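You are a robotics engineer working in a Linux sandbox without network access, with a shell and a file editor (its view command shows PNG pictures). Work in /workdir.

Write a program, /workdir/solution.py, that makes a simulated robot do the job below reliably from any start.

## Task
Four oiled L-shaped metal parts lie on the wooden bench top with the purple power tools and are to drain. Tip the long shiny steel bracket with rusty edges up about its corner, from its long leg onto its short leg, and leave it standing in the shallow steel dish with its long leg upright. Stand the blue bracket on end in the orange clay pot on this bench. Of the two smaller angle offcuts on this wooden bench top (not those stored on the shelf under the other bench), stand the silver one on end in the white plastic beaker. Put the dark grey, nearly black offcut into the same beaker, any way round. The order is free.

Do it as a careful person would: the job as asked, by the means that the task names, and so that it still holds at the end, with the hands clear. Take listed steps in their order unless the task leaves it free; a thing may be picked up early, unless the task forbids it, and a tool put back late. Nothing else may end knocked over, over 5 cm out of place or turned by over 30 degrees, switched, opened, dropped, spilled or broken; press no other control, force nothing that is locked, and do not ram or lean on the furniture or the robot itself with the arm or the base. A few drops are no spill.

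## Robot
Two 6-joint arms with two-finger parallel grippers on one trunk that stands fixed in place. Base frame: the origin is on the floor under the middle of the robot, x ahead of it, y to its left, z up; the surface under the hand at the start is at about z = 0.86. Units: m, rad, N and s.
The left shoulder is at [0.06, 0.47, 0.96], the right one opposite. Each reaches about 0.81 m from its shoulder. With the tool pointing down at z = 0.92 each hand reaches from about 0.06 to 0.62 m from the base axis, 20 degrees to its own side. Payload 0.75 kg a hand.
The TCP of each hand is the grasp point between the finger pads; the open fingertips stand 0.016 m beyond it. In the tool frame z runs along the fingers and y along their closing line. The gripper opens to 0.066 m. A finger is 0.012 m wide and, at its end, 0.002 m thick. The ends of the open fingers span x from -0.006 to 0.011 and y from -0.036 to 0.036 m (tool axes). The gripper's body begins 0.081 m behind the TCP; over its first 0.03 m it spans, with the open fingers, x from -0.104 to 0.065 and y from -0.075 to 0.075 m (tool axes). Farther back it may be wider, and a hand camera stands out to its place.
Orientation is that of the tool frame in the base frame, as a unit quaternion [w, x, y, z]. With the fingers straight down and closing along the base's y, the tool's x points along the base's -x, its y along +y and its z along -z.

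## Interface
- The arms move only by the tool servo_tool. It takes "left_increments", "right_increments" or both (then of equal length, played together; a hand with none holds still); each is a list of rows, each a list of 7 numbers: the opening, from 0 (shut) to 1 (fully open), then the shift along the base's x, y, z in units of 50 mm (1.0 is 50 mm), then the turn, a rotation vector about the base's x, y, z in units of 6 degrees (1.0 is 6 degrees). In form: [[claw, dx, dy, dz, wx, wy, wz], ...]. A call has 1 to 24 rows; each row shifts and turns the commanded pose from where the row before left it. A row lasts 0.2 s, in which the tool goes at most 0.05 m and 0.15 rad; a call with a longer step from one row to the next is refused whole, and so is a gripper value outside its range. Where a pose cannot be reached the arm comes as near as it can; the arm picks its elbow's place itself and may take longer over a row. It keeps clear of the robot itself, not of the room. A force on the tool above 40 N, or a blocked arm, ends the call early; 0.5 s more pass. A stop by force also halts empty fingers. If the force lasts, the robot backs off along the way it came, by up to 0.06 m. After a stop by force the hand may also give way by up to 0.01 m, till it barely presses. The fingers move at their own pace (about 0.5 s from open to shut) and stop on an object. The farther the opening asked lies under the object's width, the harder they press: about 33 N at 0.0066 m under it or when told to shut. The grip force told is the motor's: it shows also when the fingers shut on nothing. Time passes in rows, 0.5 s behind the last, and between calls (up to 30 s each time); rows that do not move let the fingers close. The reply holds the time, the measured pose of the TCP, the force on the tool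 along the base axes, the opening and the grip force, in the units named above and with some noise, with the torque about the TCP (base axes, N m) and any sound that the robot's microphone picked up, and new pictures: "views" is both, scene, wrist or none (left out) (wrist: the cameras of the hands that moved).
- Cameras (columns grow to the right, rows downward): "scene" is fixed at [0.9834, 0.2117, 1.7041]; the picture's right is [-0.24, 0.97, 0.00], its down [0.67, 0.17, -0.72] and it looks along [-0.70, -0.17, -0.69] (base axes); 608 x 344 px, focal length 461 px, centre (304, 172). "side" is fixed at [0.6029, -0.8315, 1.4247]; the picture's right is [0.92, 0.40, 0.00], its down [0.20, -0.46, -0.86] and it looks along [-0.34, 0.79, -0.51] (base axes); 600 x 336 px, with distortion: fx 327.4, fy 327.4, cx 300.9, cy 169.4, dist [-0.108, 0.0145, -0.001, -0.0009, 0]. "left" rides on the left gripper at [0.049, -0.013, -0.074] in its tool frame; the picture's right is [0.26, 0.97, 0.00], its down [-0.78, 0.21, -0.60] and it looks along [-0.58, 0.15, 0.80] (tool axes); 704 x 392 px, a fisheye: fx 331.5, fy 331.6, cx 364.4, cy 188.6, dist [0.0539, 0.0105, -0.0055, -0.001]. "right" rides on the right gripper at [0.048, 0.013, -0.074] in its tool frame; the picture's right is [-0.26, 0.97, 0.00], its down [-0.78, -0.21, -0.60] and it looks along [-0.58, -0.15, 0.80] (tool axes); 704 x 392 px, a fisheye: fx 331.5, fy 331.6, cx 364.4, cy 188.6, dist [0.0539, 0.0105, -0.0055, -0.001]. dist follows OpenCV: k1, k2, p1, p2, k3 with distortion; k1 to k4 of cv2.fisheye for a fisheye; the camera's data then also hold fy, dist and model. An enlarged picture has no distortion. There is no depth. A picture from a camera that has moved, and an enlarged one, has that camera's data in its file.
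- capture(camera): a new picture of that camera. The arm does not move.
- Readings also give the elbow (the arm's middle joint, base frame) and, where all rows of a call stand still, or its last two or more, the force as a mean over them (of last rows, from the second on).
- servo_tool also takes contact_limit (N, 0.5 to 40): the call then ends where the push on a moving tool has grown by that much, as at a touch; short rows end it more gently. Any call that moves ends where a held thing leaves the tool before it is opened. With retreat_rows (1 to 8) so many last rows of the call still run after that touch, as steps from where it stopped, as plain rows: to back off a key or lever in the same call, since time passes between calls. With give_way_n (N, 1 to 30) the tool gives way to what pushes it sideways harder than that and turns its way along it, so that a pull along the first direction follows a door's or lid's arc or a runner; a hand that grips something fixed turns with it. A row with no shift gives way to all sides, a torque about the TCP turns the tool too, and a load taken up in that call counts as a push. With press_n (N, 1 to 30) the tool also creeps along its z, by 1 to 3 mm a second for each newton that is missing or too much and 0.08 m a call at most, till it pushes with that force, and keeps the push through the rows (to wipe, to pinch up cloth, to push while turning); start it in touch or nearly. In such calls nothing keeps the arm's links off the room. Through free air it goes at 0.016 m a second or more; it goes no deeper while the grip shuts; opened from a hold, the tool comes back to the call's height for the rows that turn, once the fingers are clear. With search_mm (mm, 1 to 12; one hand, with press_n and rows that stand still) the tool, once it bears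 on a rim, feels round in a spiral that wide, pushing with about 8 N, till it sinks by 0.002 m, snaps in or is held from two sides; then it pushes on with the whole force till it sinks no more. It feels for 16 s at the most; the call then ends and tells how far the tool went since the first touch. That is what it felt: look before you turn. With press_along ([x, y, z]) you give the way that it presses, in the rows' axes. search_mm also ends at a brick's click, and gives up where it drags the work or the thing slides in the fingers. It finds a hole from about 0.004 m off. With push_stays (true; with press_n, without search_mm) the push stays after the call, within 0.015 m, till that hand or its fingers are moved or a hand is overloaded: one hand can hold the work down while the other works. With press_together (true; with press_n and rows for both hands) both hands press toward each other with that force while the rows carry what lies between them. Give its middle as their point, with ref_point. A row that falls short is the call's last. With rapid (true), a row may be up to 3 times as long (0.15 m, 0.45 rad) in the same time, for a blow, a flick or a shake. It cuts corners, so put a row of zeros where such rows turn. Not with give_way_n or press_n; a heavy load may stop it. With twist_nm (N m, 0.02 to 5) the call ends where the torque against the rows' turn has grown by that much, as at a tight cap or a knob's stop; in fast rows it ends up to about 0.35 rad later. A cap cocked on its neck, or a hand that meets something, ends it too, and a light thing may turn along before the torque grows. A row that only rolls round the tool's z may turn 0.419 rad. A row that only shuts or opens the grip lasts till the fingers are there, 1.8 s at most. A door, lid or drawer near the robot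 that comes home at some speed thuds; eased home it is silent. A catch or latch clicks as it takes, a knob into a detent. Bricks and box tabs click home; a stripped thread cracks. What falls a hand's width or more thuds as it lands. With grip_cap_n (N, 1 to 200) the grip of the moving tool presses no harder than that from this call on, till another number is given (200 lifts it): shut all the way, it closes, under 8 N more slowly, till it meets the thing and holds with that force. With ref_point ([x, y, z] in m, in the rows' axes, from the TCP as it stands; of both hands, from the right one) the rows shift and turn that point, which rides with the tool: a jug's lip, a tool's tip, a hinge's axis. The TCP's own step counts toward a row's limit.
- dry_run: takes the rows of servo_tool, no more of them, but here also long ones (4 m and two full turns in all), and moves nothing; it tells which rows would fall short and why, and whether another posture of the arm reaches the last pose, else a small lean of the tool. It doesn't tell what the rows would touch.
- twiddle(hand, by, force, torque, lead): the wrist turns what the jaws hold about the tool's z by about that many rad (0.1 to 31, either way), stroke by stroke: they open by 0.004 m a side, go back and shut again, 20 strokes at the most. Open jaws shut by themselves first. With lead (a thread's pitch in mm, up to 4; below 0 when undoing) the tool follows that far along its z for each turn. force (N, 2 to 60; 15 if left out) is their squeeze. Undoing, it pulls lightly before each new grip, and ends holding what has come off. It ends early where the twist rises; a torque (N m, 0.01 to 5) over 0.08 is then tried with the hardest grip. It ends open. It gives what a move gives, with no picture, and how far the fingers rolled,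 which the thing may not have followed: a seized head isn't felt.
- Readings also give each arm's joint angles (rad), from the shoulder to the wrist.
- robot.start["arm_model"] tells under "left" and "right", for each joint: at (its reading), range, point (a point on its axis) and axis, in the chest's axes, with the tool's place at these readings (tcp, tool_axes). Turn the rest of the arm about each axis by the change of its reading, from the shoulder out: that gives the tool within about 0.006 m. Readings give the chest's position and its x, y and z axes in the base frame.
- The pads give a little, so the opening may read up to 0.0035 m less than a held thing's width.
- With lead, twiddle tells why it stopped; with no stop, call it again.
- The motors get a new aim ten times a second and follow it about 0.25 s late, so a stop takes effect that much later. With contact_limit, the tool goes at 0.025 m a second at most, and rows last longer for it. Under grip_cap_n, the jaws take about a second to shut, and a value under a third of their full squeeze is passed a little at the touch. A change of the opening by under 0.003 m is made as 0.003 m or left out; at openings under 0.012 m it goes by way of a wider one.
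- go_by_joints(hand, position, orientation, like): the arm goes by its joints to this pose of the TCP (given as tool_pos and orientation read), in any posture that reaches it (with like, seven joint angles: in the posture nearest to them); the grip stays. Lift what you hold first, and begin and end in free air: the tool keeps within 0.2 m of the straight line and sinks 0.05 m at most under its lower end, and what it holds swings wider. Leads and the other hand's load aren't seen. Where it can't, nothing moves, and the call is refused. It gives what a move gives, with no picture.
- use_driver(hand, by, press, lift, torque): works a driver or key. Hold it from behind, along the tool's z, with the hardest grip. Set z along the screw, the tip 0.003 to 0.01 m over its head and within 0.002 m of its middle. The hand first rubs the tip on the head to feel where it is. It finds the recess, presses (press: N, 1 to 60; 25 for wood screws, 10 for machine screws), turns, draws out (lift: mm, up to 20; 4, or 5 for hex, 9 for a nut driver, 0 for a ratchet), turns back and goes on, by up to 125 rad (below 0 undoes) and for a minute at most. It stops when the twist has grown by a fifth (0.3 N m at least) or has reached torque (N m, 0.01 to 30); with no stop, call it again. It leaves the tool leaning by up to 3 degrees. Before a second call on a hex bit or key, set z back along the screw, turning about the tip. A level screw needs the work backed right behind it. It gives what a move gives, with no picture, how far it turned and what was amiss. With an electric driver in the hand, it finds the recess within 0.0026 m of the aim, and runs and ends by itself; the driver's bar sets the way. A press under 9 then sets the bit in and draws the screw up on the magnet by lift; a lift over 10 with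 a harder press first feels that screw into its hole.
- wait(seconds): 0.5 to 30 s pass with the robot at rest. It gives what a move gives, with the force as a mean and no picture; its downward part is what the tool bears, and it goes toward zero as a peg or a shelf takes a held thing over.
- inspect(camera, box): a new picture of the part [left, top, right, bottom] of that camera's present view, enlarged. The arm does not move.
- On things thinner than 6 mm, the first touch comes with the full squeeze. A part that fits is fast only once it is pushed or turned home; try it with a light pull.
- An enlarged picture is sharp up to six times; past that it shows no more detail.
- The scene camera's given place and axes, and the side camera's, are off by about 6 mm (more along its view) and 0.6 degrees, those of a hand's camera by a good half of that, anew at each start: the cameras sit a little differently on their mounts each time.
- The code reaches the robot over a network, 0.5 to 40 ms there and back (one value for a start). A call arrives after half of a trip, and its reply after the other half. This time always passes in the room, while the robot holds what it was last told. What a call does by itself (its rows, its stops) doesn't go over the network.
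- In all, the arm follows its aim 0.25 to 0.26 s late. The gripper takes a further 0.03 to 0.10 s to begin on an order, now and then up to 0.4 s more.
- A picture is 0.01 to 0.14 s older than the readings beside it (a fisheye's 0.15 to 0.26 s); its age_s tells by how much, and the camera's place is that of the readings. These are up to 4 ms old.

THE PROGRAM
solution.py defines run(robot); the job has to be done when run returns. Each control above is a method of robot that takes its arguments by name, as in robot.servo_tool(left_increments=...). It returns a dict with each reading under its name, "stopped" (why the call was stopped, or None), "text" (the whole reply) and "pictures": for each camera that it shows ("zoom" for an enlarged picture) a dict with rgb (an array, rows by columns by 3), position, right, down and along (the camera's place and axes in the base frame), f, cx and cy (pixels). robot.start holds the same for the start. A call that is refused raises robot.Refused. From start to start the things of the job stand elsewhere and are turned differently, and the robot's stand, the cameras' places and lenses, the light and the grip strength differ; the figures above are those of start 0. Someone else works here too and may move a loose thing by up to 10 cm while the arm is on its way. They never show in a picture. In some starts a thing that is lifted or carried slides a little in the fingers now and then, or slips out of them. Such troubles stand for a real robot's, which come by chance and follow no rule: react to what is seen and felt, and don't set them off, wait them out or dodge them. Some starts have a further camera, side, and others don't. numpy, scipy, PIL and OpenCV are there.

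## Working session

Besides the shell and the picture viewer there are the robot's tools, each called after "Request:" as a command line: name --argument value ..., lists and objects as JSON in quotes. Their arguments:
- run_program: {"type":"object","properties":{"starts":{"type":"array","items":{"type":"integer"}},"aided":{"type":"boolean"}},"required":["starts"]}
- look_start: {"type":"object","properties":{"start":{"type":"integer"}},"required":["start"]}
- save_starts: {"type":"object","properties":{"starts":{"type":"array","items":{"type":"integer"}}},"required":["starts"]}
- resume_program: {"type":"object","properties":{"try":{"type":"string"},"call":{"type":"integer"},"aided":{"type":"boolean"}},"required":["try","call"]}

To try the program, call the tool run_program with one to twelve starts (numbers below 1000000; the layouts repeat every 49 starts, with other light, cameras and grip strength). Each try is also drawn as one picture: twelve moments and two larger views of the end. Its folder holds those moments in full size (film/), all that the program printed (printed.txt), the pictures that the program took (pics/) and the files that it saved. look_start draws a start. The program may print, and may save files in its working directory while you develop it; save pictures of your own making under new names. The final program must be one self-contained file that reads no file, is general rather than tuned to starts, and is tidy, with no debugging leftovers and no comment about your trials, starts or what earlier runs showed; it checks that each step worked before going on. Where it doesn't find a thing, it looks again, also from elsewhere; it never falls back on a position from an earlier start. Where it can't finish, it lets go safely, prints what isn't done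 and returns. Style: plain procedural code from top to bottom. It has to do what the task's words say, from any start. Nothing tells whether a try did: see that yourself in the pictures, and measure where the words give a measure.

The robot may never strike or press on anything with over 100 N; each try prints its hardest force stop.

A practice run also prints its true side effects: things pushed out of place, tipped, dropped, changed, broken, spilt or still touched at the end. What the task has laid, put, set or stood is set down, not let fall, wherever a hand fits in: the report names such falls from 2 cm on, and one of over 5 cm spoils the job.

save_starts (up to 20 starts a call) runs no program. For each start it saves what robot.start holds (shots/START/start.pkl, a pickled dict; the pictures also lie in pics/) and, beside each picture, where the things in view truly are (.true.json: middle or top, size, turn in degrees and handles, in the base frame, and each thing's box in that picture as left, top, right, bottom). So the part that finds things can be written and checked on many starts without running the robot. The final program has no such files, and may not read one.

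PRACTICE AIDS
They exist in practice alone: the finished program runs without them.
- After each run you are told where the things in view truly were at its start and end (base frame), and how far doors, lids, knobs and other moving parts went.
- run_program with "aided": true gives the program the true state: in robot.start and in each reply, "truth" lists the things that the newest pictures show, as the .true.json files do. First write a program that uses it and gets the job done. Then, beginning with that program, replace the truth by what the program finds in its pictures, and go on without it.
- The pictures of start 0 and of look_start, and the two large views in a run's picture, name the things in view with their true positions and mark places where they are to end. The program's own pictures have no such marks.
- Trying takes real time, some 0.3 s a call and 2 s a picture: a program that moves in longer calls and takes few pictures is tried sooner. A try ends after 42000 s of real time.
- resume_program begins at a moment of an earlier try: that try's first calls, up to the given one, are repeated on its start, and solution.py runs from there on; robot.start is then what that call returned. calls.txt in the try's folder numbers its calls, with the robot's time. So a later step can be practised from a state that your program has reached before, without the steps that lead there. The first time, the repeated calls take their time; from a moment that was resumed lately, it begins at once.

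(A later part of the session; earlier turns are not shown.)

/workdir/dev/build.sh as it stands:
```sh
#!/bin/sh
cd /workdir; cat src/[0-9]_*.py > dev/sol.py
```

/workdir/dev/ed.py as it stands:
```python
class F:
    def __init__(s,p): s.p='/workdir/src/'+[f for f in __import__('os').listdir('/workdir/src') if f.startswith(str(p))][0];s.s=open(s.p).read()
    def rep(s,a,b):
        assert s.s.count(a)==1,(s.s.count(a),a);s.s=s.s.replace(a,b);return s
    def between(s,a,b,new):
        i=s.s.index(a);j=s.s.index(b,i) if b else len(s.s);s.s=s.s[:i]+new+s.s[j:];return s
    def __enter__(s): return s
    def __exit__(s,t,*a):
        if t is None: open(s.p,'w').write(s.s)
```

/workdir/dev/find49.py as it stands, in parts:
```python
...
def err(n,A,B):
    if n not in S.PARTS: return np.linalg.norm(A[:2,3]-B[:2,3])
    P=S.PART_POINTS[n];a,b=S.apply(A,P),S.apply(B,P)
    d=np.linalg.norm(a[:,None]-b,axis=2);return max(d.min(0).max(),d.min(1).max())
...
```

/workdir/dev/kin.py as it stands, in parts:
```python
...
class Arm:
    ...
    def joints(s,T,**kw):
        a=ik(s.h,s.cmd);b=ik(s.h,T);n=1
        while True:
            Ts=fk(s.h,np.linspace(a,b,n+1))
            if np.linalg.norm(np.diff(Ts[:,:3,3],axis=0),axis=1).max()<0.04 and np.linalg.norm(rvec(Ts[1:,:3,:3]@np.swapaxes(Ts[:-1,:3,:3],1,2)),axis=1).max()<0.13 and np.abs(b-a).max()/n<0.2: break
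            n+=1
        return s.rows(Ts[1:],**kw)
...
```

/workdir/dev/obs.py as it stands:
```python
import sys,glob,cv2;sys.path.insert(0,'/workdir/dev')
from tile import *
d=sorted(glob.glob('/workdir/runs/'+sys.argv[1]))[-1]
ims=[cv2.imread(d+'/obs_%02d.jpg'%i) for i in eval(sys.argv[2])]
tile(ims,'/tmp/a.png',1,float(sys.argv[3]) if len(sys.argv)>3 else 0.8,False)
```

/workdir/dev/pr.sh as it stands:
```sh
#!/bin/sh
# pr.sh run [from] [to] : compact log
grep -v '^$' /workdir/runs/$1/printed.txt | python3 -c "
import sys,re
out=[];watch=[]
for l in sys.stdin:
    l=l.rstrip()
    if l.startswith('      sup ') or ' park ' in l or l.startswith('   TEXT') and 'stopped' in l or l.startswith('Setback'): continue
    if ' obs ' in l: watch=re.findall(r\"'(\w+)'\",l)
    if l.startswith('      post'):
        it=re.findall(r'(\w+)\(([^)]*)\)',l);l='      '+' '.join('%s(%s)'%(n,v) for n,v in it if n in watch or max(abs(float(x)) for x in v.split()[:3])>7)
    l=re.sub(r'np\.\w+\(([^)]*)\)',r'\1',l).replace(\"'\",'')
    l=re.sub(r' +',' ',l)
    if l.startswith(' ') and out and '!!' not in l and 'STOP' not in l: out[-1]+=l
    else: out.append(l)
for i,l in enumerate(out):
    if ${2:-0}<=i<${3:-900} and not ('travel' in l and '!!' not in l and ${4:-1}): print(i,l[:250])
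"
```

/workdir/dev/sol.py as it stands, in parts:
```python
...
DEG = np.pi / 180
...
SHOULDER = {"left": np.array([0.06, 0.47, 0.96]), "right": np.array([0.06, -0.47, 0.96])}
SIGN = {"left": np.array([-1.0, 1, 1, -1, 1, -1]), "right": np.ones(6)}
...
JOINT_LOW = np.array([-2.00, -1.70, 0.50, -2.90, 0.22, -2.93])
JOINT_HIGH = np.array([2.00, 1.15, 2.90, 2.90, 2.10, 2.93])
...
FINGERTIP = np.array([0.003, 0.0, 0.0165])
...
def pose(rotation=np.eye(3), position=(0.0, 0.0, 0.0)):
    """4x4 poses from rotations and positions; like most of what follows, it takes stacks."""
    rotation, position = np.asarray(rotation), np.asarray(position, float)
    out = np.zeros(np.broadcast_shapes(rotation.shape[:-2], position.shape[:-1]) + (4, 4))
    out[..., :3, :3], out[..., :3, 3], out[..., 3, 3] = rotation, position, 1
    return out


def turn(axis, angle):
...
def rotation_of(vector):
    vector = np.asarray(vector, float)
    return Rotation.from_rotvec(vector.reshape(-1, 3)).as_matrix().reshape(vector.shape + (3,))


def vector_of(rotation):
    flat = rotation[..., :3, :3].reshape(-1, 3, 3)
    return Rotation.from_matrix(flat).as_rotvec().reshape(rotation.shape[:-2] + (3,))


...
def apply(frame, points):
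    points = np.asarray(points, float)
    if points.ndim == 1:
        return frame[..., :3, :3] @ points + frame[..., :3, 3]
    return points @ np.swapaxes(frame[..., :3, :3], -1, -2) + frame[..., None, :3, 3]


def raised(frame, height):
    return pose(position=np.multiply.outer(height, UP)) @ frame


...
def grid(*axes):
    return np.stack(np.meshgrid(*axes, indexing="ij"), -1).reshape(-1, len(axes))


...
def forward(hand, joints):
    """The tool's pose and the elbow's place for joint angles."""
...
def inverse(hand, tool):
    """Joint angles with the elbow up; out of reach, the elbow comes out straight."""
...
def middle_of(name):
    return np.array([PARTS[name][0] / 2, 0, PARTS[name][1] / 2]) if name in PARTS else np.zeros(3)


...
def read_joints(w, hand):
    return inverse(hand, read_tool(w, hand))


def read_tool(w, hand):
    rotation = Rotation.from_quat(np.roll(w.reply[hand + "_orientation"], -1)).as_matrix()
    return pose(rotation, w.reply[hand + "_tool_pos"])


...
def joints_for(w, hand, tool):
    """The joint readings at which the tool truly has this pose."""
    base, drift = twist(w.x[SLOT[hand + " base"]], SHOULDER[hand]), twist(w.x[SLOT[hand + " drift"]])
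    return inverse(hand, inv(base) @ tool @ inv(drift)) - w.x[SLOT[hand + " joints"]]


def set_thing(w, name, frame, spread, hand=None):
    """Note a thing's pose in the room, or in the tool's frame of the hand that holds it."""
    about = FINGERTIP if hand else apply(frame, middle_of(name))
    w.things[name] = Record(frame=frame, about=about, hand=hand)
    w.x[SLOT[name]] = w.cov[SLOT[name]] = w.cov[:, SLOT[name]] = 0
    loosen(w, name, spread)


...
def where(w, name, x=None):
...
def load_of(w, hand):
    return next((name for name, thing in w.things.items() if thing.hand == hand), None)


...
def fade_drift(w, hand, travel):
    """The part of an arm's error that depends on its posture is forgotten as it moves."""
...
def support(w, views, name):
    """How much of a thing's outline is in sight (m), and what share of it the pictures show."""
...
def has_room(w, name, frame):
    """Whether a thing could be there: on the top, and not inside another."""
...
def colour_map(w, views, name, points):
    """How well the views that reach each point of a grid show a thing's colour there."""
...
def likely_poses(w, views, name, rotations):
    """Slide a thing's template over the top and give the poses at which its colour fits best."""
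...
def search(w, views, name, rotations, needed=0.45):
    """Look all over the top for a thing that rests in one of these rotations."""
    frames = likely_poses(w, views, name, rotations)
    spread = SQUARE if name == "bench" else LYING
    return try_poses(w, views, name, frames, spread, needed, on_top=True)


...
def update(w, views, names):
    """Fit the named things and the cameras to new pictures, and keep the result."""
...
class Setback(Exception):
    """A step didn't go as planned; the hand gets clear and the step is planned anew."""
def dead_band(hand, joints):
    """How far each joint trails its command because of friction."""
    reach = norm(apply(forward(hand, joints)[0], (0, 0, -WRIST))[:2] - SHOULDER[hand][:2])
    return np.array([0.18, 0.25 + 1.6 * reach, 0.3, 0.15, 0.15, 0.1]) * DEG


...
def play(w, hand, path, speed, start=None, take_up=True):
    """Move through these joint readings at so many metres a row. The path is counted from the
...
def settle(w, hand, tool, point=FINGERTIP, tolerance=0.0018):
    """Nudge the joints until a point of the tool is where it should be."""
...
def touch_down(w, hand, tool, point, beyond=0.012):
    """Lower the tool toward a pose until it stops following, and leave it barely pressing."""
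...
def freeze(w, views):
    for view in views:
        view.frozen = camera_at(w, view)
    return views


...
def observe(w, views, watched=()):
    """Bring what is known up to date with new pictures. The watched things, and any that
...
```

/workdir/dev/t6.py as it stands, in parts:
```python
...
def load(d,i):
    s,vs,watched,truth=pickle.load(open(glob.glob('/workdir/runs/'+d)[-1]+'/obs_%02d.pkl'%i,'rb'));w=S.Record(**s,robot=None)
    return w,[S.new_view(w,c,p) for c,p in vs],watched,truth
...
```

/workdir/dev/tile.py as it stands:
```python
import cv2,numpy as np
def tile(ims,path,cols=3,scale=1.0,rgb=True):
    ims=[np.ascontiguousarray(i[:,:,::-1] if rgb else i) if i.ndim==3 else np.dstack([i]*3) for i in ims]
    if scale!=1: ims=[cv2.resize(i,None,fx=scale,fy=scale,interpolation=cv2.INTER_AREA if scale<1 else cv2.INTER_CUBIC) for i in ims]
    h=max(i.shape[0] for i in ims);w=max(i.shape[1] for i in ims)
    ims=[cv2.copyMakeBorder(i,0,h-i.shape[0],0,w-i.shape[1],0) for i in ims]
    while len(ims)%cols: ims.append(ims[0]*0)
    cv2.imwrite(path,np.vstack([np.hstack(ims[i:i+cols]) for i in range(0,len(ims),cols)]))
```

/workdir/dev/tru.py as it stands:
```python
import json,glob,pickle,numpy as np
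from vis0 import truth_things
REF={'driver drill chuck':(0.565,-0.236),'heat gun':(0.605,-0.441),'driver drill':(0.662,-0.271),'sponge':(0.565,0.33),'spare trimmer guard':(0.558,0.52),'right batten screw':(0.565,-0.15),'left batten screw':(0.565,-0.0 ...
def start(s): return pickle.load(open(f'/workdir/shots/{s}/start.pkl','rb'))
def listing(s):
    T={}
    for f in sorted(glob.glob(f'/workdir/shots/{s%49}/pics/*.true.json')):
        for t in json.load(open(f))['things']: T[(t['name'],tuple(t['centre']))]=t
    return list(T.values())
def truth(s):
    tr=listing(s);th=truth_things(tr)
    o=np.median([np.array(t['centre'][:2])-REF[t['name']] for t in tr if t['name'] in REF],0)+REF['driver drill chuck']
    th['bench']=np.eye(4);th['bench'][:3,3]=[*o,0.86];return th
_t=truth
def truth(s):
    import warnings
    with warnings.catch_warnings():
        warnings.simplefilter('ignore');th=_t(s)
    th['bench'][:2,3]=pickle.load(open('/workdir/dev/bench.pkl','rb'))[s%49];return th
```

View /tmp/a.png

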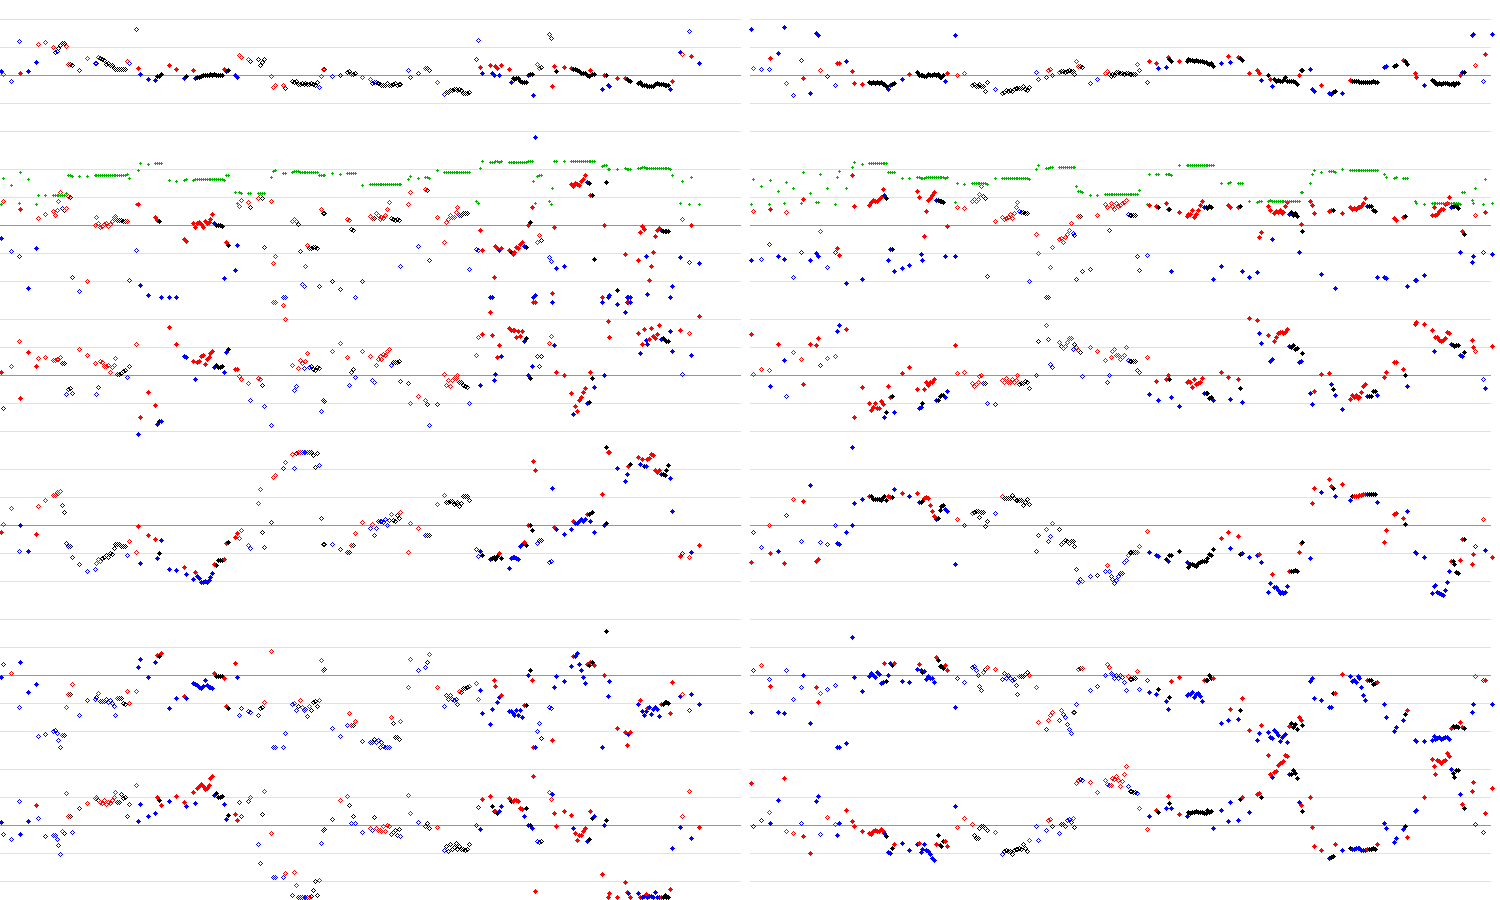

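```bash
cd /workdir; cat > dev/q11.py <<'E'
import sys,pickle,numpy as np
sys.path.insert(0,'/workdir/dev')
import sol as S
from types import SimpleNamespace as R
np.set_printoptions(linewidth=200,suppress=True,precision=1)
run,st=sys.argv[1],int(sys.argv[2])
L=pickle.load(open(f'/workdir/runs/{run}/log.pkl','rb'))
s0=pickle.load(open(f'/workdir/shots/{st}/start.pkl','rb'))
cmd={h:S.read_tool(R(reply=s0),h) for h in S.HANDS}
for n,k,kw,r in L:
    if k!='servo_tool': continue
    h='left' if 'left_increments' in kw else 'right'
    rows=np.array(kw[h+'_increments']);w=R(reply=r);c=cmd[h]
    for i,row in enumerate(rows):
        c=S.pose(S.rotation_of(row[4:]*6*S.DEG)@c[:3,:3],c[:3,3]+row[1:4]*.05)
    cmd[h]=c;T=S.read_tool(w,h)
    if h==sys.argv[3] and int(sys.argv[4])<=n<=int(sys.argv[5]) and (len(rows)>3 or n%4==0): print(n,len(rows),'dp',(c[:3,3]-T[:3,3])*1000,'dr(base)',np.degrees(S.vector_of(c@np.linalg.inv(T))),'dr(tool)',np.degrees(S.vector_of(np.linalg.inv(T)@c)),'dq',np.degrees(S.inverse(h,c)-S.inverse(h,T)),'F',r[h+'_wrist_force'],r[h+'_torque'])
E
python dev/q11.py 012_start6 6 left 0 140
```

```text
1 19 dp [-1.5 -3.1 -2.2] dr(base) [ 1.1 -0.6  0.5] dr(tool) [-1.2 -0.6 -0.2] dq [ 1.6 -1.3  1.5 -1.3 -1.3  1.5] F [7.9, 1.6, 9.6] [-0.05, 0.41, -0.03]
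11 21 dp [ 2.4 -3.2 -1.6] dr(base) [ 0.5 -0.9 -0.4] dr(tool) [-1.1  0.2  0.2] dq [ 0.6  0.6 -0.4 -1.  -0.4  0.1] F [-8.7, 12.6, -9.2] [-0.28, -0.18, -0.06]
15 13 dp [-0.9  0.1  0. ] dr(base) [ 0.7 -1.8 -0.2] dr(tool) [-1.9 -0.3 -0.5] dq [ 0.8 -1.1  1.1 -0.9 -1.3  0.9] F [12.7, -5.4, 7.7] [-0.04, 0.39, 0.13]
18 14 dp [-0.3 -2.9  3.1] dr(base) [ 1.4 -1.5  0.6] dr(tool) [-1.5 -1.6 -0.2] dq [ 1.7 -1.2  0.5 -1.4 -1.4  1.7] F [1.6, -1.3, -5.6] [-0.03, 0.46, -0.07]
28 23 dp [ 0.6 -3.1 -4.4] dr(base) [-0.3  0.9 -0.4] dr(tool) [-0.4  0.9  0.3] dq [-0.1  0.9 -0.4  0.8 -0.  -0.4] F [3.0, -1.6, 6.4] [0.37, 0.16, -0.14]
32 21 dp [-0.1 -0.5  3.3] dr(base) [-1.5 -1.8 -0. ] dr(tool) [0.1 2.4 0.1] dq [-0.7 -1.3  1.1  1.4 -1.7 -1. ] F [12.9, -3.9, 7.0] [0.04, 0.43, -0.13]
35 24 dp [-3.2 -3.3 -1.6] dr(base) [ 1.1  0.  -0.1] dr(tool) [-1.  -0.   0.3] dq [ 1.5 -1.   1.1 -1.3 -0.5  0.8] F [9.8, 1.4, 7.6] [0.18, -0.36, 0.11]
36 2 dp [-2.2 -2.9 -2.1] dr(base) [ 1.1 -0.4  0.2] dr(tool) [-1.1 -0.4  0.1] dq [ 1.4 -1.1  1.3 -1.2 -1.   1. ] F [9.6, 1.6, 7.8] [0.18, -0.35, 0.14]
46 24 dp [ 3.4 -3.  -1.1] dr(base) [-0.5 -2.1 -0.5] dr(tool) [-2.   0.7  0.5] dq [ 0.4 -0.8  1.5 -0.7 -2.8 -0.4] F [-15.5, 10.6, -10.8] [0.16, 0.46, 0.0]
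47 6 dp [ 1.8 -2.9  0.7] dr(base) [-0.8 -1.9 -0.5] dr(tool) [-1.7  1.3  0.3] dq [ 0.4 -1.1  1.8 -0.7 -2.6  0. ] F [-16.2, 16.5, -12.2] [-0.11, -0.03, 0.0]
51 18 dp [-1.  -2.1  3.8] dr(base) [ 0.9 -2.8  0.2] dr(tool) [-2.5  1.5 -0.1] dq [ 0.5 -2.1  1.6 -0.3 -2.4  0.5] F [15.0, 3.2, 8.0] [-0.14, 0.4, -0.08]
54 24 dp [ 3.6 -3.7 -0.4] dr(base) [0.1 0.1 0. ] dr(tool) [-0.1  0.  -0. ] dq [ 0.1  1.8 -3.  -0.   1.3  0.1] F [-10.4, 7.9, -1.8] [0.23, 0.4, -0.04]
55 11 dp [ 3.1 -4.   0.7] dr(base) [-1.2  0.1  0.2] dr(tool) [ 0.3  1.2 -0.2] dq [-0.3  0.7 -1.5  0.8 -0.1 -0.1] F [-16.3, 22.0, -4.1] [-0.02, 0.11, -0.01]
59 5 dp [ 3.  -4.2 19.7] dr(base) [-3.  -1.   0.1] dr(tool) [ 1.9  2.4 -0.4] dq [-0.3 -2.  -0.5  0.9 -0.6 -0.2] F [19.1, -24.3, 0.9] [0.26, 0.31, 0.03]
63 4 dp [ 1.4 -3.5 -1.8] dr(base) [-0.9  0.6  0.1] dr(tool) [-0.3  1.1 -0.1] dq [-0.3  0.7 -1.   1.  -0.1 -0.3] F [2.9, -4.4, 5.0] [0.42, 0.19, -0.01]
64 2 dp [ 1.9 -3.7 -1.7] dr(base) [-0.9  0.6  0.2] dr(tool) [-0.3  1.1 -0.1] dq [-0.3  0.8 -1.3  1.   0.1 -0.3] F [-0.6, 1.3, 4.3] [0.35, 0.15, -0.01]
68 2 dp [ 2.  -3.3 -3. ] dr(base) [-0.7  0.6  0.3] dr(tool) [-0.3  0.9 -0.2] dq [-0.3  0.9 -1.2  0.9  0.  -0.2] F [0.6, -1.1, 7.5] [0.29, 0.37, 0.04]
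72 7 dp [ 3.8 -3.7 -2.7] dr(base) [-1.   0.4  0.2] dr(tool) [-0.   1.1 -0.1] dq [-0.4  0.9 -1.3  0.9 -0.2 -0.4] F [-1.0, 0.4, 8.9] [0.14, 0.45, -0.08]
73 24 dp [ 2.9 -0.2 14.4] dr(base) [-1.9 -1.3 -0.2] dr(tool) [1.6 1.4 0.9] dq [-0.5 -1.3 -0.4  1.  -0.  -1. ] F [17.2, -11.2, 1.8] [0.25, 0.27, -0.16]
74 5 dp [ 2.6 -1.  13.4] dr(base) [-1.7 -1.2 -0.5] dr(tool) [1.2 1.2 1.4] dq [-0.4 -0.9 -0.8  1.   0.4 -1. ] F [16.6, -9.1, 2.8] [0.22, 0.33, -0.24]
76 5 dp [ 2.5 -2.6 23.7] dr(base) [-2.5 -2.1 -0.3] dr(tool) [2.2 1.7 1.8] dq [-0.3 -1.7 -1.3  1.3  0.4 -0.7] F [-0.2, -1.7, -11.2] [-0.2, -0.27, 0.19]
80 15 dp [-3.1 -1.6 13.1] dr(base) [-1.6 -1.9 -0.3] dr(tool) [1.6 0.9 1.6] dq [-0.1 -1.6  0.   1.1 -0.2 -0.7] F [18.9, -4.0, 3.3] [0.21, 0.2, -0.15]
84 3 dp [-3.7 -2.5 10.9] dr(base) [-1.5 -1.7 -0.6] dr(tool) [1.3 0.8 1.7] dq [ 0.  -1.5  0.3  1.  -0.3 -0.9] F [18.3, -1.6, 2.9] [-0.03, 0.39, -0.22]
88 10 dp [ 1.9 -4.3 -3.6] dr(base) [-1.1  0.7 -0.5] dr(tool) [-0.5  1.2  0.2] dq [ 0.1  1.2 -0.5  1.1  0.2 -0.7] F [2.9, -0.1, 4.5] [0.15, 0.23, -0.25]
92 2 dp [ 1.6 -2.6  7.1] dr(base) [-1.2 -1.  -0.3] dr(tool) [0.9 0.8 1.1] dq [-0.1 -0.4 -0.5  0.9  0.1 -0.7] F [3.1, -0.8, -2.9] [-0.04, -0.17, 0.11]
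96 2 dp [ 2.2 -1.6 -5.3] dr(base) [-0.6  0.1 -0.7] dr(tool) [-0.4  0.5  0.6] dq [-0.   1.1 -0.3  0.5 -0.1 -1.2] F [7.0, 0.6, 11.6] [0.2, 0.65, -0.39]
100 3 dp [ 2.9 -1.5 -1.1] dr(base) [-0.6 -0.  -0.5] dr(tool) [-0.2  0.6  0.6] dq [-0.1  0.8 -0.8  0.5  0.3 -0.7] F [-7.2, 0.7, -0.7] [-0.08, -0.18, 0.18]
103 8 dp [ 0.4  0.  13.1] dr(base) [-0.9 -1.9 -0.4] dr(tool) [1.5 0.3 1.6] dq [-0.2 -1.1 -0.8  0.5  0.3 -0.6] F [1.2, -1.8, -8.9] [-0.08, -0.38, 0.24]
104 6 dp [-0.2 -1.8  4. ] dr(base) [-0.7 -0.5 -0.9] dr(tool) [0.4 0.4 1.1] dq [ 0.  -0.1 -0.6  0.5  0.2 -0.8] F [-10.1, 3.8, -10.1] [-0.24, -0.33, 0.14]
108 19 dp [-1.5 -2.  -0.8] dr(base) [ 1.4 -0.7 -0.1] dr(tool) [-1.3 -0.7  0.4] dq [ 1.4 -1.1  1.  -1.4 -1.2  0.7] F [8.6, 3.5, 10.5] [-0.21, 0.35, -0.09]
```

```bash
cd /workdir; ls runs/011_start3 | head -30 | tr '\n' ' '; python - <<'E'
import pickle,numpy as np
for s in (0,1,2,3,4,5,6,7,8,9):
    r=pickle.load(open(f'/workdir/shots/{s}/start.pkl','rb'))
    print(s,r['left_tool_pos'],r['left_orientation'],r['right_tool_pos'],r['right_orientation'])
E
cat > dev/q12.py <<'E'
import sys,pickle,numpy as np,glob,os
sys.path.insert(0,'/workdir/dev')
import sol as S
from scipy.optimize import least_squares
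from types import SimpleNamespace as R
np.set_printoptions(linewidth=200,suppress=True,precision=2)
def data(run,h):
    st=int(run.split('start')[1])
    L=pickle.load(open(f'/workdir/runs/{run}/log.pkl','rb'))
    s0=pickle.load(open(f'/workdir/shots/{st}/start.pkl','rb'))
    c=S.read_tool(R(reply=s0),h);prev=c;out=[]
    for n,k,kw,r in L:
        if k!='servo_tool' or h+'_increments' not in kw: continue
        rows=np.array(kw[h+'_increments']);cs=[c]
        for row in rows:
            c=S.pose(S.rotation_of(row[4:]*6*S.DEG)@c[:3,:3],c[:3,3]+row[1:4]*.05);cs.append(c)
        T=S.read_tool(R(reply=r),h)
        if r['stopped'] or np.linalg.norm(T[:3,3]-c[:3,3])>.05: break
        qc=S.inverse(h,np.array(cs));q0,q1=S.inverse(h,prev),S.inverse(h,T);prev=T
        # direction: monotonic over the last rows, and really moved
        d=np.diff(qc,axis=0);s=np.zeros(6)
        for j in range(6):
            dj=d[:,j][np.abs(d[:,j])>1e-5][::-1]
            if len(dj)==0: continue
            k=np.argmax(np.append(np.sign(dj)!=np.sign(dj[0]),True));run_=dj[:k].sum()
            if abs(run_)>4*S.DEG or (k==len(dj) and (q1[j]-q0[j])*np.sign(run_)>.3*S.DEG): s[j]=np.sign(run_)
        out.append((c,q1,s,r[h+'_finger_force']>3))
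    return [np.array(x) for x in zip(*out)]
def feats(h,q):
    T,E=S.forward(h,q);rad=S.turn(2,(q*S.SIGN[h])[:,0])[:,:,0]
    f=lambda p:((p-S.SHOULDER[h])*rad).sum(1)
    return f(E),f(S.apply(T,(0,0,-S.WRIST))),f(T[:,:3,3])
for run in sys.argv[1:]:
  for h in S.HANDS:
    c,q,s,load=data(run,h);e,wr,t=feats(h,q)
    if len(c)<20: continue
    g=0.25*e+0.5*wr+.25*t
    def res(p):
        cc=S.pose(position=p[:3]/1000)@c@S.pose(S.rotation_of(p[3:6]*S.DEG));E=np.degrees(S.inverse(h,cc)-q)
        M=s*p[6:12];M[:,1]=np.where(s[:,1]>0,p[7]+p[12]*g,p[13]+p[14]*g)+p[15]*load*t;M[:,2]+=p[16]
        return np.append(((E-M)*(s!=0)).ravel(),p[:6]*np.array([.02]*3+[.2]*3))
    o=least_squares(res,np.zeros(17),loss='soft_l1',f_scale=.2);p=o.x;r=res(p)[:-6].reshape(-1,6)
    print(run,h,len(c),'off',p[:6],'band',p[[6,8,9,10,11]],'sh down',p[[7,12]],'up',p[13:15],'load %.2f elb %.2f'%(p[15],p[16]),'rms',np.sqrt((r**2).sum(0)/(s!=0).sum(0)))
E
python dev/q12.py 012_start0 012_start6 011_start3 011_start6
```

```text
calls.txt film film.png log.pkl obs_00.jpg obs_00.pkl obs_01.jpg obs_01.pkl obs_02.jpg obs_02.pkl obs_03.jpg obs_03.pkl obs_04.jpg obs_04.pkl obs_05.jpg obs_05.pkl obs_06.jpg obs_06.pkl obs_07.jpg obs_07.pkl obs_08.jpg obs_08.pkl obs_09.jpg obs_09.pkl obs_10.jpg obs_10.pkl obs_11.jpg obs_11.pkl obs_12.jpg obs_12.pkl 0 [0.3008, 0.4697, 1.1851] [-0.002, 0.0, 1.0, 0.001] [0.3015, -0.2905, 1.1881] [-0.003, 0.0, 1.0, -0.003]
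1 [0.3007, 0.4704, 1.1823] [-0.003, 0.001, 1.0, 0.0] [0.2585, -0.1319, 1.1871] [-0.003, -0.001, 1.0, -0.004]
2 [0.268, 0.1121, 1.1867] [-0.002, 0.001, 1.0, 0.004] [0.253, -0.1423, 1.1865] [-0.004, 0.0, 1.0, -0.006]
3 [0.267, 0.1148, 1.1866] [-0.003, 0.0, 1.0, 0.005] [0.2614, -0.1265, 1.1863] [-0.003, -0.001, 1.0, -0.005]
4 [0.2504, 0.1466, 1.1873] [-0.002, 0.001, 1.0, 0.004] [0.3008, -0.4699, 1.1587] [-0.002, 0.002, 1.0, -0.001]
5 [0.2669, 0.1156, 1.187] [-0.002, 0.0, 1.0, 0.005] [0.3007, -0.47, 1.1582] [-0.004, 0.002, 1.0, 0.0]
6 [0.302, 0.1861, 1.1874] [-0.003, 0.0, 1.0, 0.004] [0.3004, -0.4703, 1.1585] [-0.003, 0.002, 1.0, -0.001]
7 [0.256, 0.1378, 1.1876] [-0.002, -0.001, 1.0, 0.004] [0.3002, -0.4702, 1.1584] [-0.004, -0.001, 1.0, -0.001]
8 [0.2999, 0.1901, 1.1874] [-0.003, 0.001, 1.0, 0.004] [0.3004, -0.4703, 1.1581] [-0.004, 0.002, 1.0, 0.0]
9 [0.2675, 0.2325, 1.1876] [-0.003, 0.0, 1.0, 0.003] [0.3009, -0.4702, 1.1585] [-0.002, -0.001, 1.0, -0.001]
012_start0 left 55 off [-1.36 -0.81  2.47  0.04 -0.89 -0.04] band [0.15 0.52 0.21 0.27 0.18] sh down [ 1.37 -3.79] up [-0.61 -4.88] load -0.70 elb -0.41 rms [0.12 0.21 0.39 0.38 0.25 0.18]
012_start0 right 124 off [-2.06 -1.56  5.86 -0.54 -0.71  0.02] band [0.12 0.49 0.18 0.2  0.25] sh down [-0.05 -0.53] up [-0.38 -5.38] load -0.33 elb -0.47 rms [0.15 0.17 0.24 0.31 0.24 0.37]
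012_start6 left 156 off [-1.88  1.47  6.13  0.83 -0.69 -0.03] band [0.14 0.41 0.19 0.22 0.2 ] sh down [ 0.43 -1.67] up [-0.38 -5.3 ] load -0.45 elb -0.43 rms [0.1  0.14 0.19 0.33 0.19 0.19]
012_start6 right 79 off [-0.3   0.78  3.6  -0.06 -0.81 -0.01] band [0.17 0.4  0.13 0.15 0.1 ] sh down [ 0.53 -1.65] up [-0.49 -5.32] load -0.74 elb -0.39 rms [0.18 0.17 0.22 0.37 0.18 0.19]
011_start3 right 54 off [-2.57 -2.55  7.09 -0.8  -0.69  0.06] band [0.21 0.39 0.29 0.28 0.16] sh down [ 0.62 -2.13] up [-0.74 -3.99] load -1.13 elb -0.44 rms [0.14 0.15 0.35 0.36 0.38 0.3 ]
011_start6 left 234 off [-2.13  2.96  6.58  0.75 -0.89  0.04] band [0.16 0.34 0.09 0.24 0.17] sh down [ 0.08 -1.36] up [-0.63 -5.18] load -0.25 elb -0.11 rms [0.1  0.14 0.25 0.2  0.21 0.22]
011_start6 right 30 off [-0.37 -0.26  3.67  0.03 -0.66 -0.1 ] band [0.16 0.48 0.25 0.1  0.05] sh down [ 0.89 -2.47] up [-0.54 -4.66] load -1.48 elb -0.54 rms [0.1  0.1  0.16 0.29 0.25 0.18]
```

```bash
cd /workdir/dev; python - <<'E'
from ed import F
with F(5) as f:
    f.between('def dead_band','def paced','''def command_for(w, hand, joints):
    """The pose to ask for so that the joints come to these readings: they sag under the arm's
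    weight, and friction makes them trail on the side that they come from."""
    tool, elbow = forward(hand, joints)
    outward = turn(2, joints[0] * SIGN[hand][0])[:, 0]
    points = np.array([elbow, apply(tool, (0, 0, -WRIST)), tool[:3, 3]])
    lever = (0.25, 0.5, 0.25) @ ((points - SHOULDER[hand]) @ outward)
    sag = np.array([0, -lever * (4.0 if w.arms[hand].laden else 3.4), -0.4, 0, 0, 0])
    friction = np.array([0.15, 0.42 + 1.7 * abs(lever), 0.36, 0.16, 0.18, 0.14])
    return forward(hand, joints + (sag + w.arms[hand].slack * friction) * DEG)[0]


def send(w, hand, rows, **options):
    arm, before, w.moving = w.arms[hand], read_joints(w, hand), hand
    rows = [[float(np.clip(arm.opening / FULL_OPENING, 0, 1)), *map(float, row)] for row in rows]
    w.reply = w.robot.servo_tool(**{hand + "_increments": rows}, **options)
    fade_drift(w, hand, norm(read_joints(w, hand) - before))
    if w.reply["stopped"] or "out of reach" in w.reply["text"]:
        arm.aim, arm.slack = read_joints(w, hand), np.zeros(6)
        raise Setback(w.reply["stopped"] or "out of the arm's reach")


''')
    f.rep('''    last, rows, marks = forward(hand, here + arm.slack * dead_band(hand, here))[0], [], []
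''','''    last, rows, marks = command_for(w, hand, here), [], []
    arm.laden = load_of(w, hand) is not None
''')
    f.rep("tool = forward(hand, step + arm.slack * dead_band(hand, step))[0]","tool = command_for(w, hand, step)")
E
grep -n "laden" ../src/*.py | wc -l; sed -n 1,200p t6.py; cat find49.py | head -50; cat plan49.py
```

```text
2
from viz import *
import pickle,tru,glob
def load(d,i):
    s,vs,watched,truth=pickle.load(open(glob.glob('/workdir/runs/'+d)[-1]+'/obs_%02d.pkl'%i,'rb'));w=S.Record(**s,robot=None)
    return w,[S.new_view(w,c,p) for c,p in vs],watched,truth
if __name__=='__main__':
    w,views,_,tr=load('010_start37',4);S.observe(w,views);th=tru.truth(37)
    print(th['silver'][:3,3],S.where(w,'bench')[:3,3],S.has_room(w,'silver',th['silver']))
    for F in S.likely_poses(w,views,'silver',[np.eye(3)],8): print(F[:3,3].round(3),F[:2,0].round(2))
    S.set_thing(w,'silver',th['silver'],S.LYING);S.update(w,views,['silver']);print(S.support(w,views,'silver'))
from viz import *
import tru,time
def err(n,A,B):
    if n not in S.PARTS: return np.linalg.norm(A[:2,3]-B[:2,3])
    P=S.PART_POINTS[n];a,b=S.apply(A,P),S.apply(B,P)
    d=np.linalg.norm(a[:,None]-b,axis=2);return max(d.min(0).max(),d.min(1).max())
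def one(s,side=True,show=False):
    st=tru.start(s)
    if not side: st['pictures'].pop('side',None)
    w=S.new_world(Fake(st));th=tru.truth(s);t=time.time()
    pics=st['pictures'];fixed=[S.new_view(w,c,pics[c]) for c in w.fixed]
    for n in S.SEARCH_ORDER:
        if S.search(w,fixed,n,[np.eye(3)]): S.update(w,fixed,[n])
    e1={n:(err(n,S.where(w,n),th[n]) if n in w.things and n in th else np.nan) for n in S.SEARCH_ORDER}
    sup={n:S.support(w,fixed,n) if n in w.things else (0,0) for n in S.SEARCH_ORDER}
    print(s,'%.0fs'%(time.time()-t),' '.join('%s %s%.0f(%.2f,%.2f)'%(n,'!!' if not e1[n]<0.025 else '',e1[n]*1000,*sup[n]) for n in S.SEARCH_ORDER),flush=True)
    if show: tile([draw(w,v,k=2) for v in fixed],'/tmp/a.png',1)
    return w
if __name__=='__main__':
    for s in eval(sys.argv[1]): one(s,len(sys.argv)<3 or sys.argv[2]!='n',len(sys.argv)>3)
from viz import *
import tru,time
def world(s):
    st=tru.start(s);w=S.new_world(Fake(st))
    for n,T in tru.truth(s).items(): S.set_thing(w,n,T,[0]*6)
    return w
def sim(s,w=None):
    w=w or world(s)
    left=list(S.PARTS);out=[];t=time.time()
    for k in range(10):
        if not left: break
        p=S.next_plan(w,left)
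        if not p: out.append('NONE:'+','.join(left));break
        if p.kind=='shift': S.set_thing(w,p.name,p.spot,[0]*6);out.append('SHIFT %s %s %.1f'%(p.name,p.hand[0],p.cost));continue
        if p.kind=='tip':
            F=S.where(w,p.name);parts,an,ah=S.tipping_arc(p.name,F,p.point,p.axis,p.slide,[0,1.]);T=S.tipping_tools(S.apply(parts,p.point),an,ah,p.facing,p.first,p.last)[-1];g=S.inv(parts[-1])@T
            d='f%d %d>%d s%d'%(p.facing,round(p.first/S.DEG),round(p.last/S.DEG),p.slide*100)
        else: g=p.grip;d='l%d'%round(np.degrees(np.arccos(-p.grip[2,2])))
        c,stood=S.placings(w,p.hand,p.name,g[None],p.width)
        if not np.isfinite(c[0]): out.append('NOPLACE '+p.name);break
        S.set_thing(w,p.name,S.where(w,S.GOAL[p.name])@stood[0],[0]*6);left.remove(p.name);out.append('%s %s %.1f/%.1f %s'%(p.name,p.hand[0],p.cost,c[0],d))
    print(s,'%.0fs'%(time.time()-t),' | '.join(out),flush=True);return w
if __name__=='__main__':
    for s in eval(sys.argv[1]): sim(s)
```

```bash
cd /workdir/dev; python - <<'E'
from ed import F
with F(5) as f:
    f.rep("w.arms[hand].laden else","load_of(w, hand) else")
    f.rep("    arm.laden = load_of(w, hand) is not None\n","")
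    f.rep("arm.aim, arm.slack = read_joints(w, hand), np.zeros(6)","arm.aim, arm.slack = read_joints(w, hand), np.array([0.0, 1, 1, 0, 0, 0])")
    f.between('def settle','def set_fingers','''def settle(w, hand, tool, point=FINGERTIP, tolerance=0.0018):
    """Nudge the joints until a point of the tool is where it should be; height matters less."""
    goal = joints_for(w, hand, tool)
    for _ in range(6):
        here, now = read_joints(w, hand), where(w, hand)
        miss = (apply(now, point) - apply(tool, point)) * (1, 1, 0.6)
        if norm(miss) < tolerance and norm(vector_of(now @ inv(tool))) < DEG:
            break
        if np.abs(goal - here).max() > 0.25:
            raise Setback("the arm didn't get there")
        play(w, hand, [np.where(np.abs(goal - here) > 0.08 * DEG, goal, here)], 0.012)


''')
    f.between('def touch_down','def find_path','''def touch_down(w, hand, tool, point, beyond=0.012):
    """Lower the tool toward a pose until it stops following, and leave it barely pressing.
    Before it has begun to sink, it may only be friction that holds it."""
    step, level = 0.002, apply(tool, point)[2]
    heights = [apply(where(w, hand), point)[2] - level]
    origin = read_joints(w, hand)
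    offset = origin - joints_for(w, hand, raised(tool, heights[0]))
    for height in np.arange(heights[0] - step, -beyond - 0.025, -step):
        play(w, hand, [joints_for(w, hand, raised(tool, height)) + offset], 0.01, origin)
        origin = w.arms[hand].aim
        heights.append(apply(where(w, hand), point)[2] - level)
        stalled = sum(earlier < heights[-1] + 0.0009 for earlier in heights[:-1])
        sunk, near = heights[0] - heights[-1] > 0.002, heights[-1] < 0.005
        if stalled >= ((2 if near else 3) if sunk else 7) and heights[-1] - height > 0.004:
            back = raised(tool, height + min(heights[-1] - height - 0.001, 0.008))
            play(w, hand, [joints_for(w, hand, back) + offset], 0.01, origin, take_up=False)
            return
        if heights[-1] < -beyond:
            break
    raise Setback("felt nothing underneath")


''')
    f.rep('''    lifted = np.clip(joints_for(w, hand, lifted), JOINT_LOW, JOINT_HIGH)
''','''    lowest = np.maximum(JOINT_LOW, (-9, -9, min(ends[:, 2].max(), 0.8), -9, -9, -9))
    lifted = np.clip(joints_for(w, hand, lifted), lowest, JOINT_HIGH)
''')
    f.rep("np.clip(nodes, JOINT_LOW, JOINT_HIGH)])","np.clip(nodes, lowest, JOINT_HIGH)])")
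E
sh build.sh; export OMP_NUM_THREADS=1 OPENBLAS_NUM_THREADS=1; sh pr.sh 012_start6 0 22 | cut -c1-260; python obs.py 012_start6 '[0,1,2,3]' 0.5
```

```text
0 [0 t0] survey
3 [5 t14] obs 0 [] cpu 1.0 
5 [9 t19] obs 1 [] cpu 0.7 
8 [14 t29] obs 2 [] cpu 0.9 
10 [17 t33] obs 3 [] cpu 0.5 
11 [17 t33] survey
14 [22 t60] obs 4 [] cpu 1.0 
16 [26 t66] obs 5 [] cpu 0.6 
19 [31 t77] obs 6 [] cpu 0.8 
21 [34 t83] obs 7 [] cpu 0.5 
```

View /tmp/a.png

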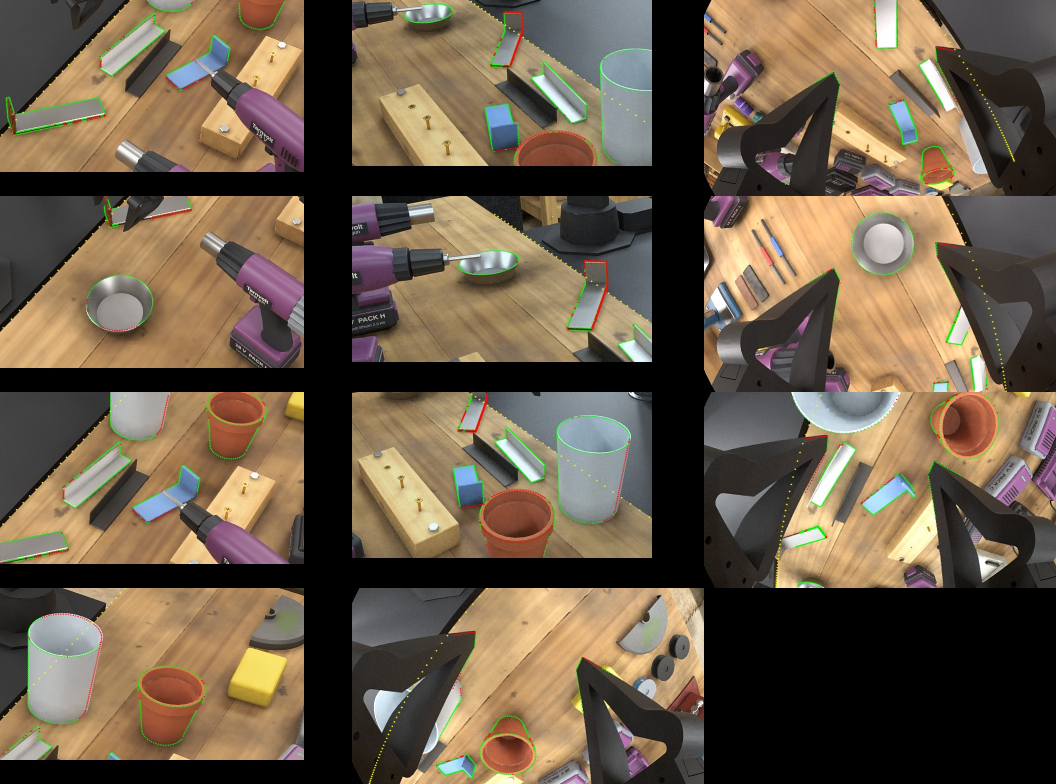

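```bash
cd /workdir/dev; export OMP_NUM_THREADS=1 OPENBLAS_NUM_THREADS=1; cat viz.py; cat > q13.py <<'E'
from t6 import *
import find49
def survey_views(run,idx):
    V=[]
    for i in idx:
        w,views,watched,tr=load(run,i);S.observe(w,views,watched);V+=S.freeze(w,views)
    return w,V
if __name__=='__main__':
    w,V=survey_views('012_start6',range(4));th=tru.truth(6)
    print({n:np.round(S.support(w,V,n),2) for n in w.things})
    for F in S.likely_poses(w,V,'dark',[np.eye(3)]): print(F[:3,3].round(3),F[:2,0].round(2),'%.3f'%find49.err('dark',F,th['dark']))
    print(S.search(w,V,'dark',[np.eye(3)]))
    S.set_thing(w,'dark',th['dark'],S.LYING);S.update(w,V,['dark']);print(S.support(w,V,'dark'),S.has_room(w,'dark',S.where(w,'dark')),find49.err('dark',S.where(w,'dark'),th['dark']))
    print([np.round(S.support(w,[v],'dark'),2) for v in V])
E
python q13.py
```

```text
import sys;sys.path.insert(0,'/workdir/dev')
import numpy as np,cv2,sol as S
from tile import tile
np.set_printoptions(linewidth=200,suppress=True)
def dots(im,uv,c,k,r=10):
    for p in uv:
        if np.abs(p).max()<3000: cv2.circle(im,tuple(np.round(((p+.5)*k-.5)*16).astype(int)),r,c,-1,cv2.LINE_AA,4)
def draw(w,v,names=None,k=1,outfit=False):
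    im=cv2.resize(v.picture['rgb'],None,fx=k,fy=k,interpolation=cv2.INTER_CUBIC)
    names=names or [n for n in w.things if n!='bench']+([v.camera] if v.frozen is None and v.camera in S.HANDS and w.reply[v.camera+'_width']>0.06 else [])
    for l in S.outlines(w,[v],names):
        o,q=S.nearest_edges(l,3);g=(np.abs(o)<1.5)&(q>0.15);dots(im,l.pixels[g&l.coloured],(0,255,0),k);dots(im,l.pixels[g&~l.coloured],(0,200,255),k);dots(im,l.pixels[~g],(255,0,0),k)
    if 'bench' in w.things: dots(im,S.project(v.picture,S.apply(S.inv(S.camera_at(w,v))@S.where(w,'bench'),S.grid([S.FREE_TOP[0][0]],np.arange(-.6,.8,.02),[0.]))),(255,255,0),k,16)
    if outfit:
        T=S.inv(S.camera_at(w,v));sph=S.unit(np.random.randn(200,3))
        for f,h,r in S.blocks(S.OUTFIT,S.where(w,'bench'))+S.blocks(S.STAND):
            P=(S.block_points([(f,h,r)],max(0.05,h.max()/3))[:,None]+r*sph).reshape(-1,3);uv=S.project(v.picture,S.apply(T,P));uv=uv[np.abs(uv).max(1)<1500]
            if len(uv)>2: cv2.polylines(im,[cv2.convexHull(np.round(((uv+.5)*k-.5)*16).astype(np.int32))],True,(0,255,255),1,cv2.LINE_AA,4)
    return im
class Fake:
    def __init__(s,start): s.start=start
{'bench': array([4.38, 0.6 ]), 'pot': array([3.5 , 0.75]), 'beaker': array([2.66, 0.67]), 'blue': array([2.46, 0.7 ]), 'dish': array([1.36, 0.77]), 'steel': array([5.57, 0.47]), 'silver': array([2.83, 0.71])}
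[0.267 0.72  0.86 ] [ 0.5  -0.87] 0.698
[0.282 0.694 0.86 ] [-0.5   0.87] 0.698
[0.21  0.694 0.86 ] [-0.79  0.61] 0.687
[0.186 0.712 0.86 ] [ 0.79 -0.61] 0.687
[0.238 0.72  0.86 ] [-0.5  -0.87] 0.687
[0.223 0.694 0.86 ] [0.5  0.87] 0.687
[0.234 0.676 0.86 ] [0. 1.] 0.707
[0.234 0.706 0.86 ] [-0. -1.] 0.707
[0.257 0.709 0.86 ] [0.38 0.92] 0.709
[0.268 0.737 0.86 ] [-0.38 -0.92] 0.709
None
(np.float64(3.3005547169811327), np.float64(0.7818892705674227)) True 0.006175277920162927
[array([0.43, 0.82]), array([0.43, 0.81]), array([0.46, 0.57]), array([0., 0.]), array([0.17, 0.76]), array([0.27, 0.89]), array([0.43, 0.75]), array([0.43, 0.8 ]), array([0.4 , 0.81]), array([0.07, 0.76]), array([0.19, 0.98])]
```

```bash
cd /workdir/dev; export OMP_NUM_THREADS=1 OPENBLAS_NUM_THREADS=1; cat > q14.py <<'E'
from q13 import *
P={}
for s in range(49):
    th=tru.truth(s);B=S.inv(th['bench'])
    for n in th:
        if n!='bench': P.setdefault(n,[]).append(S.apply(B@th[n],S.middle_of(n))[:2])
    P.setdefault('bench',[]).append(th['bench'][:2,3])
for n,p in P.items(): print(n,np.min(p,0).round(2),np.max(p,0).round(2))
w,V=survey_views('012_start6',range(4));print(S.where(w,'bench')[:3,3])
xs,ys=np.arange(.1,.62,.004),np.arange(-.76,.85,.004);cells=S.grid(xs,ys,[.87]).reshape(len(xs),len(ys),3)
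ims=[S.colour_map(w,V,n,cells) for n in('dark','steel')]
cv2.imwrite('/tmp/a.png',cv2.resize(np.vstack(ims)*255,None,fx=2.5,fy=2.5))
E
python q14.py
```

```text
steel [-0.26 -0.18] [-0.08  0.01]
dish [-0.24 -0.36] [-0.08 -0.12]
blue [-0.2   0.09] [-0.08  0.25]
pot [-0.1   0.24] [-0.07  0.44]
silver [-0.3   0.02] [-0.24  0.24]
beaker [-0.27  0.27] [-0.21  0.45]
dark [-0.25  0.02] [-0.12  0.23]
bench [ 0.52 -0.29] [0.72 0.06]
[ 0.51328007 -0.08094913  0.85996452][ WARN:0@4.358] global loadsave.cpp:1063 imwrite_ Unsupported depth image for selected encoder is fallbacked to CV_8U.
```

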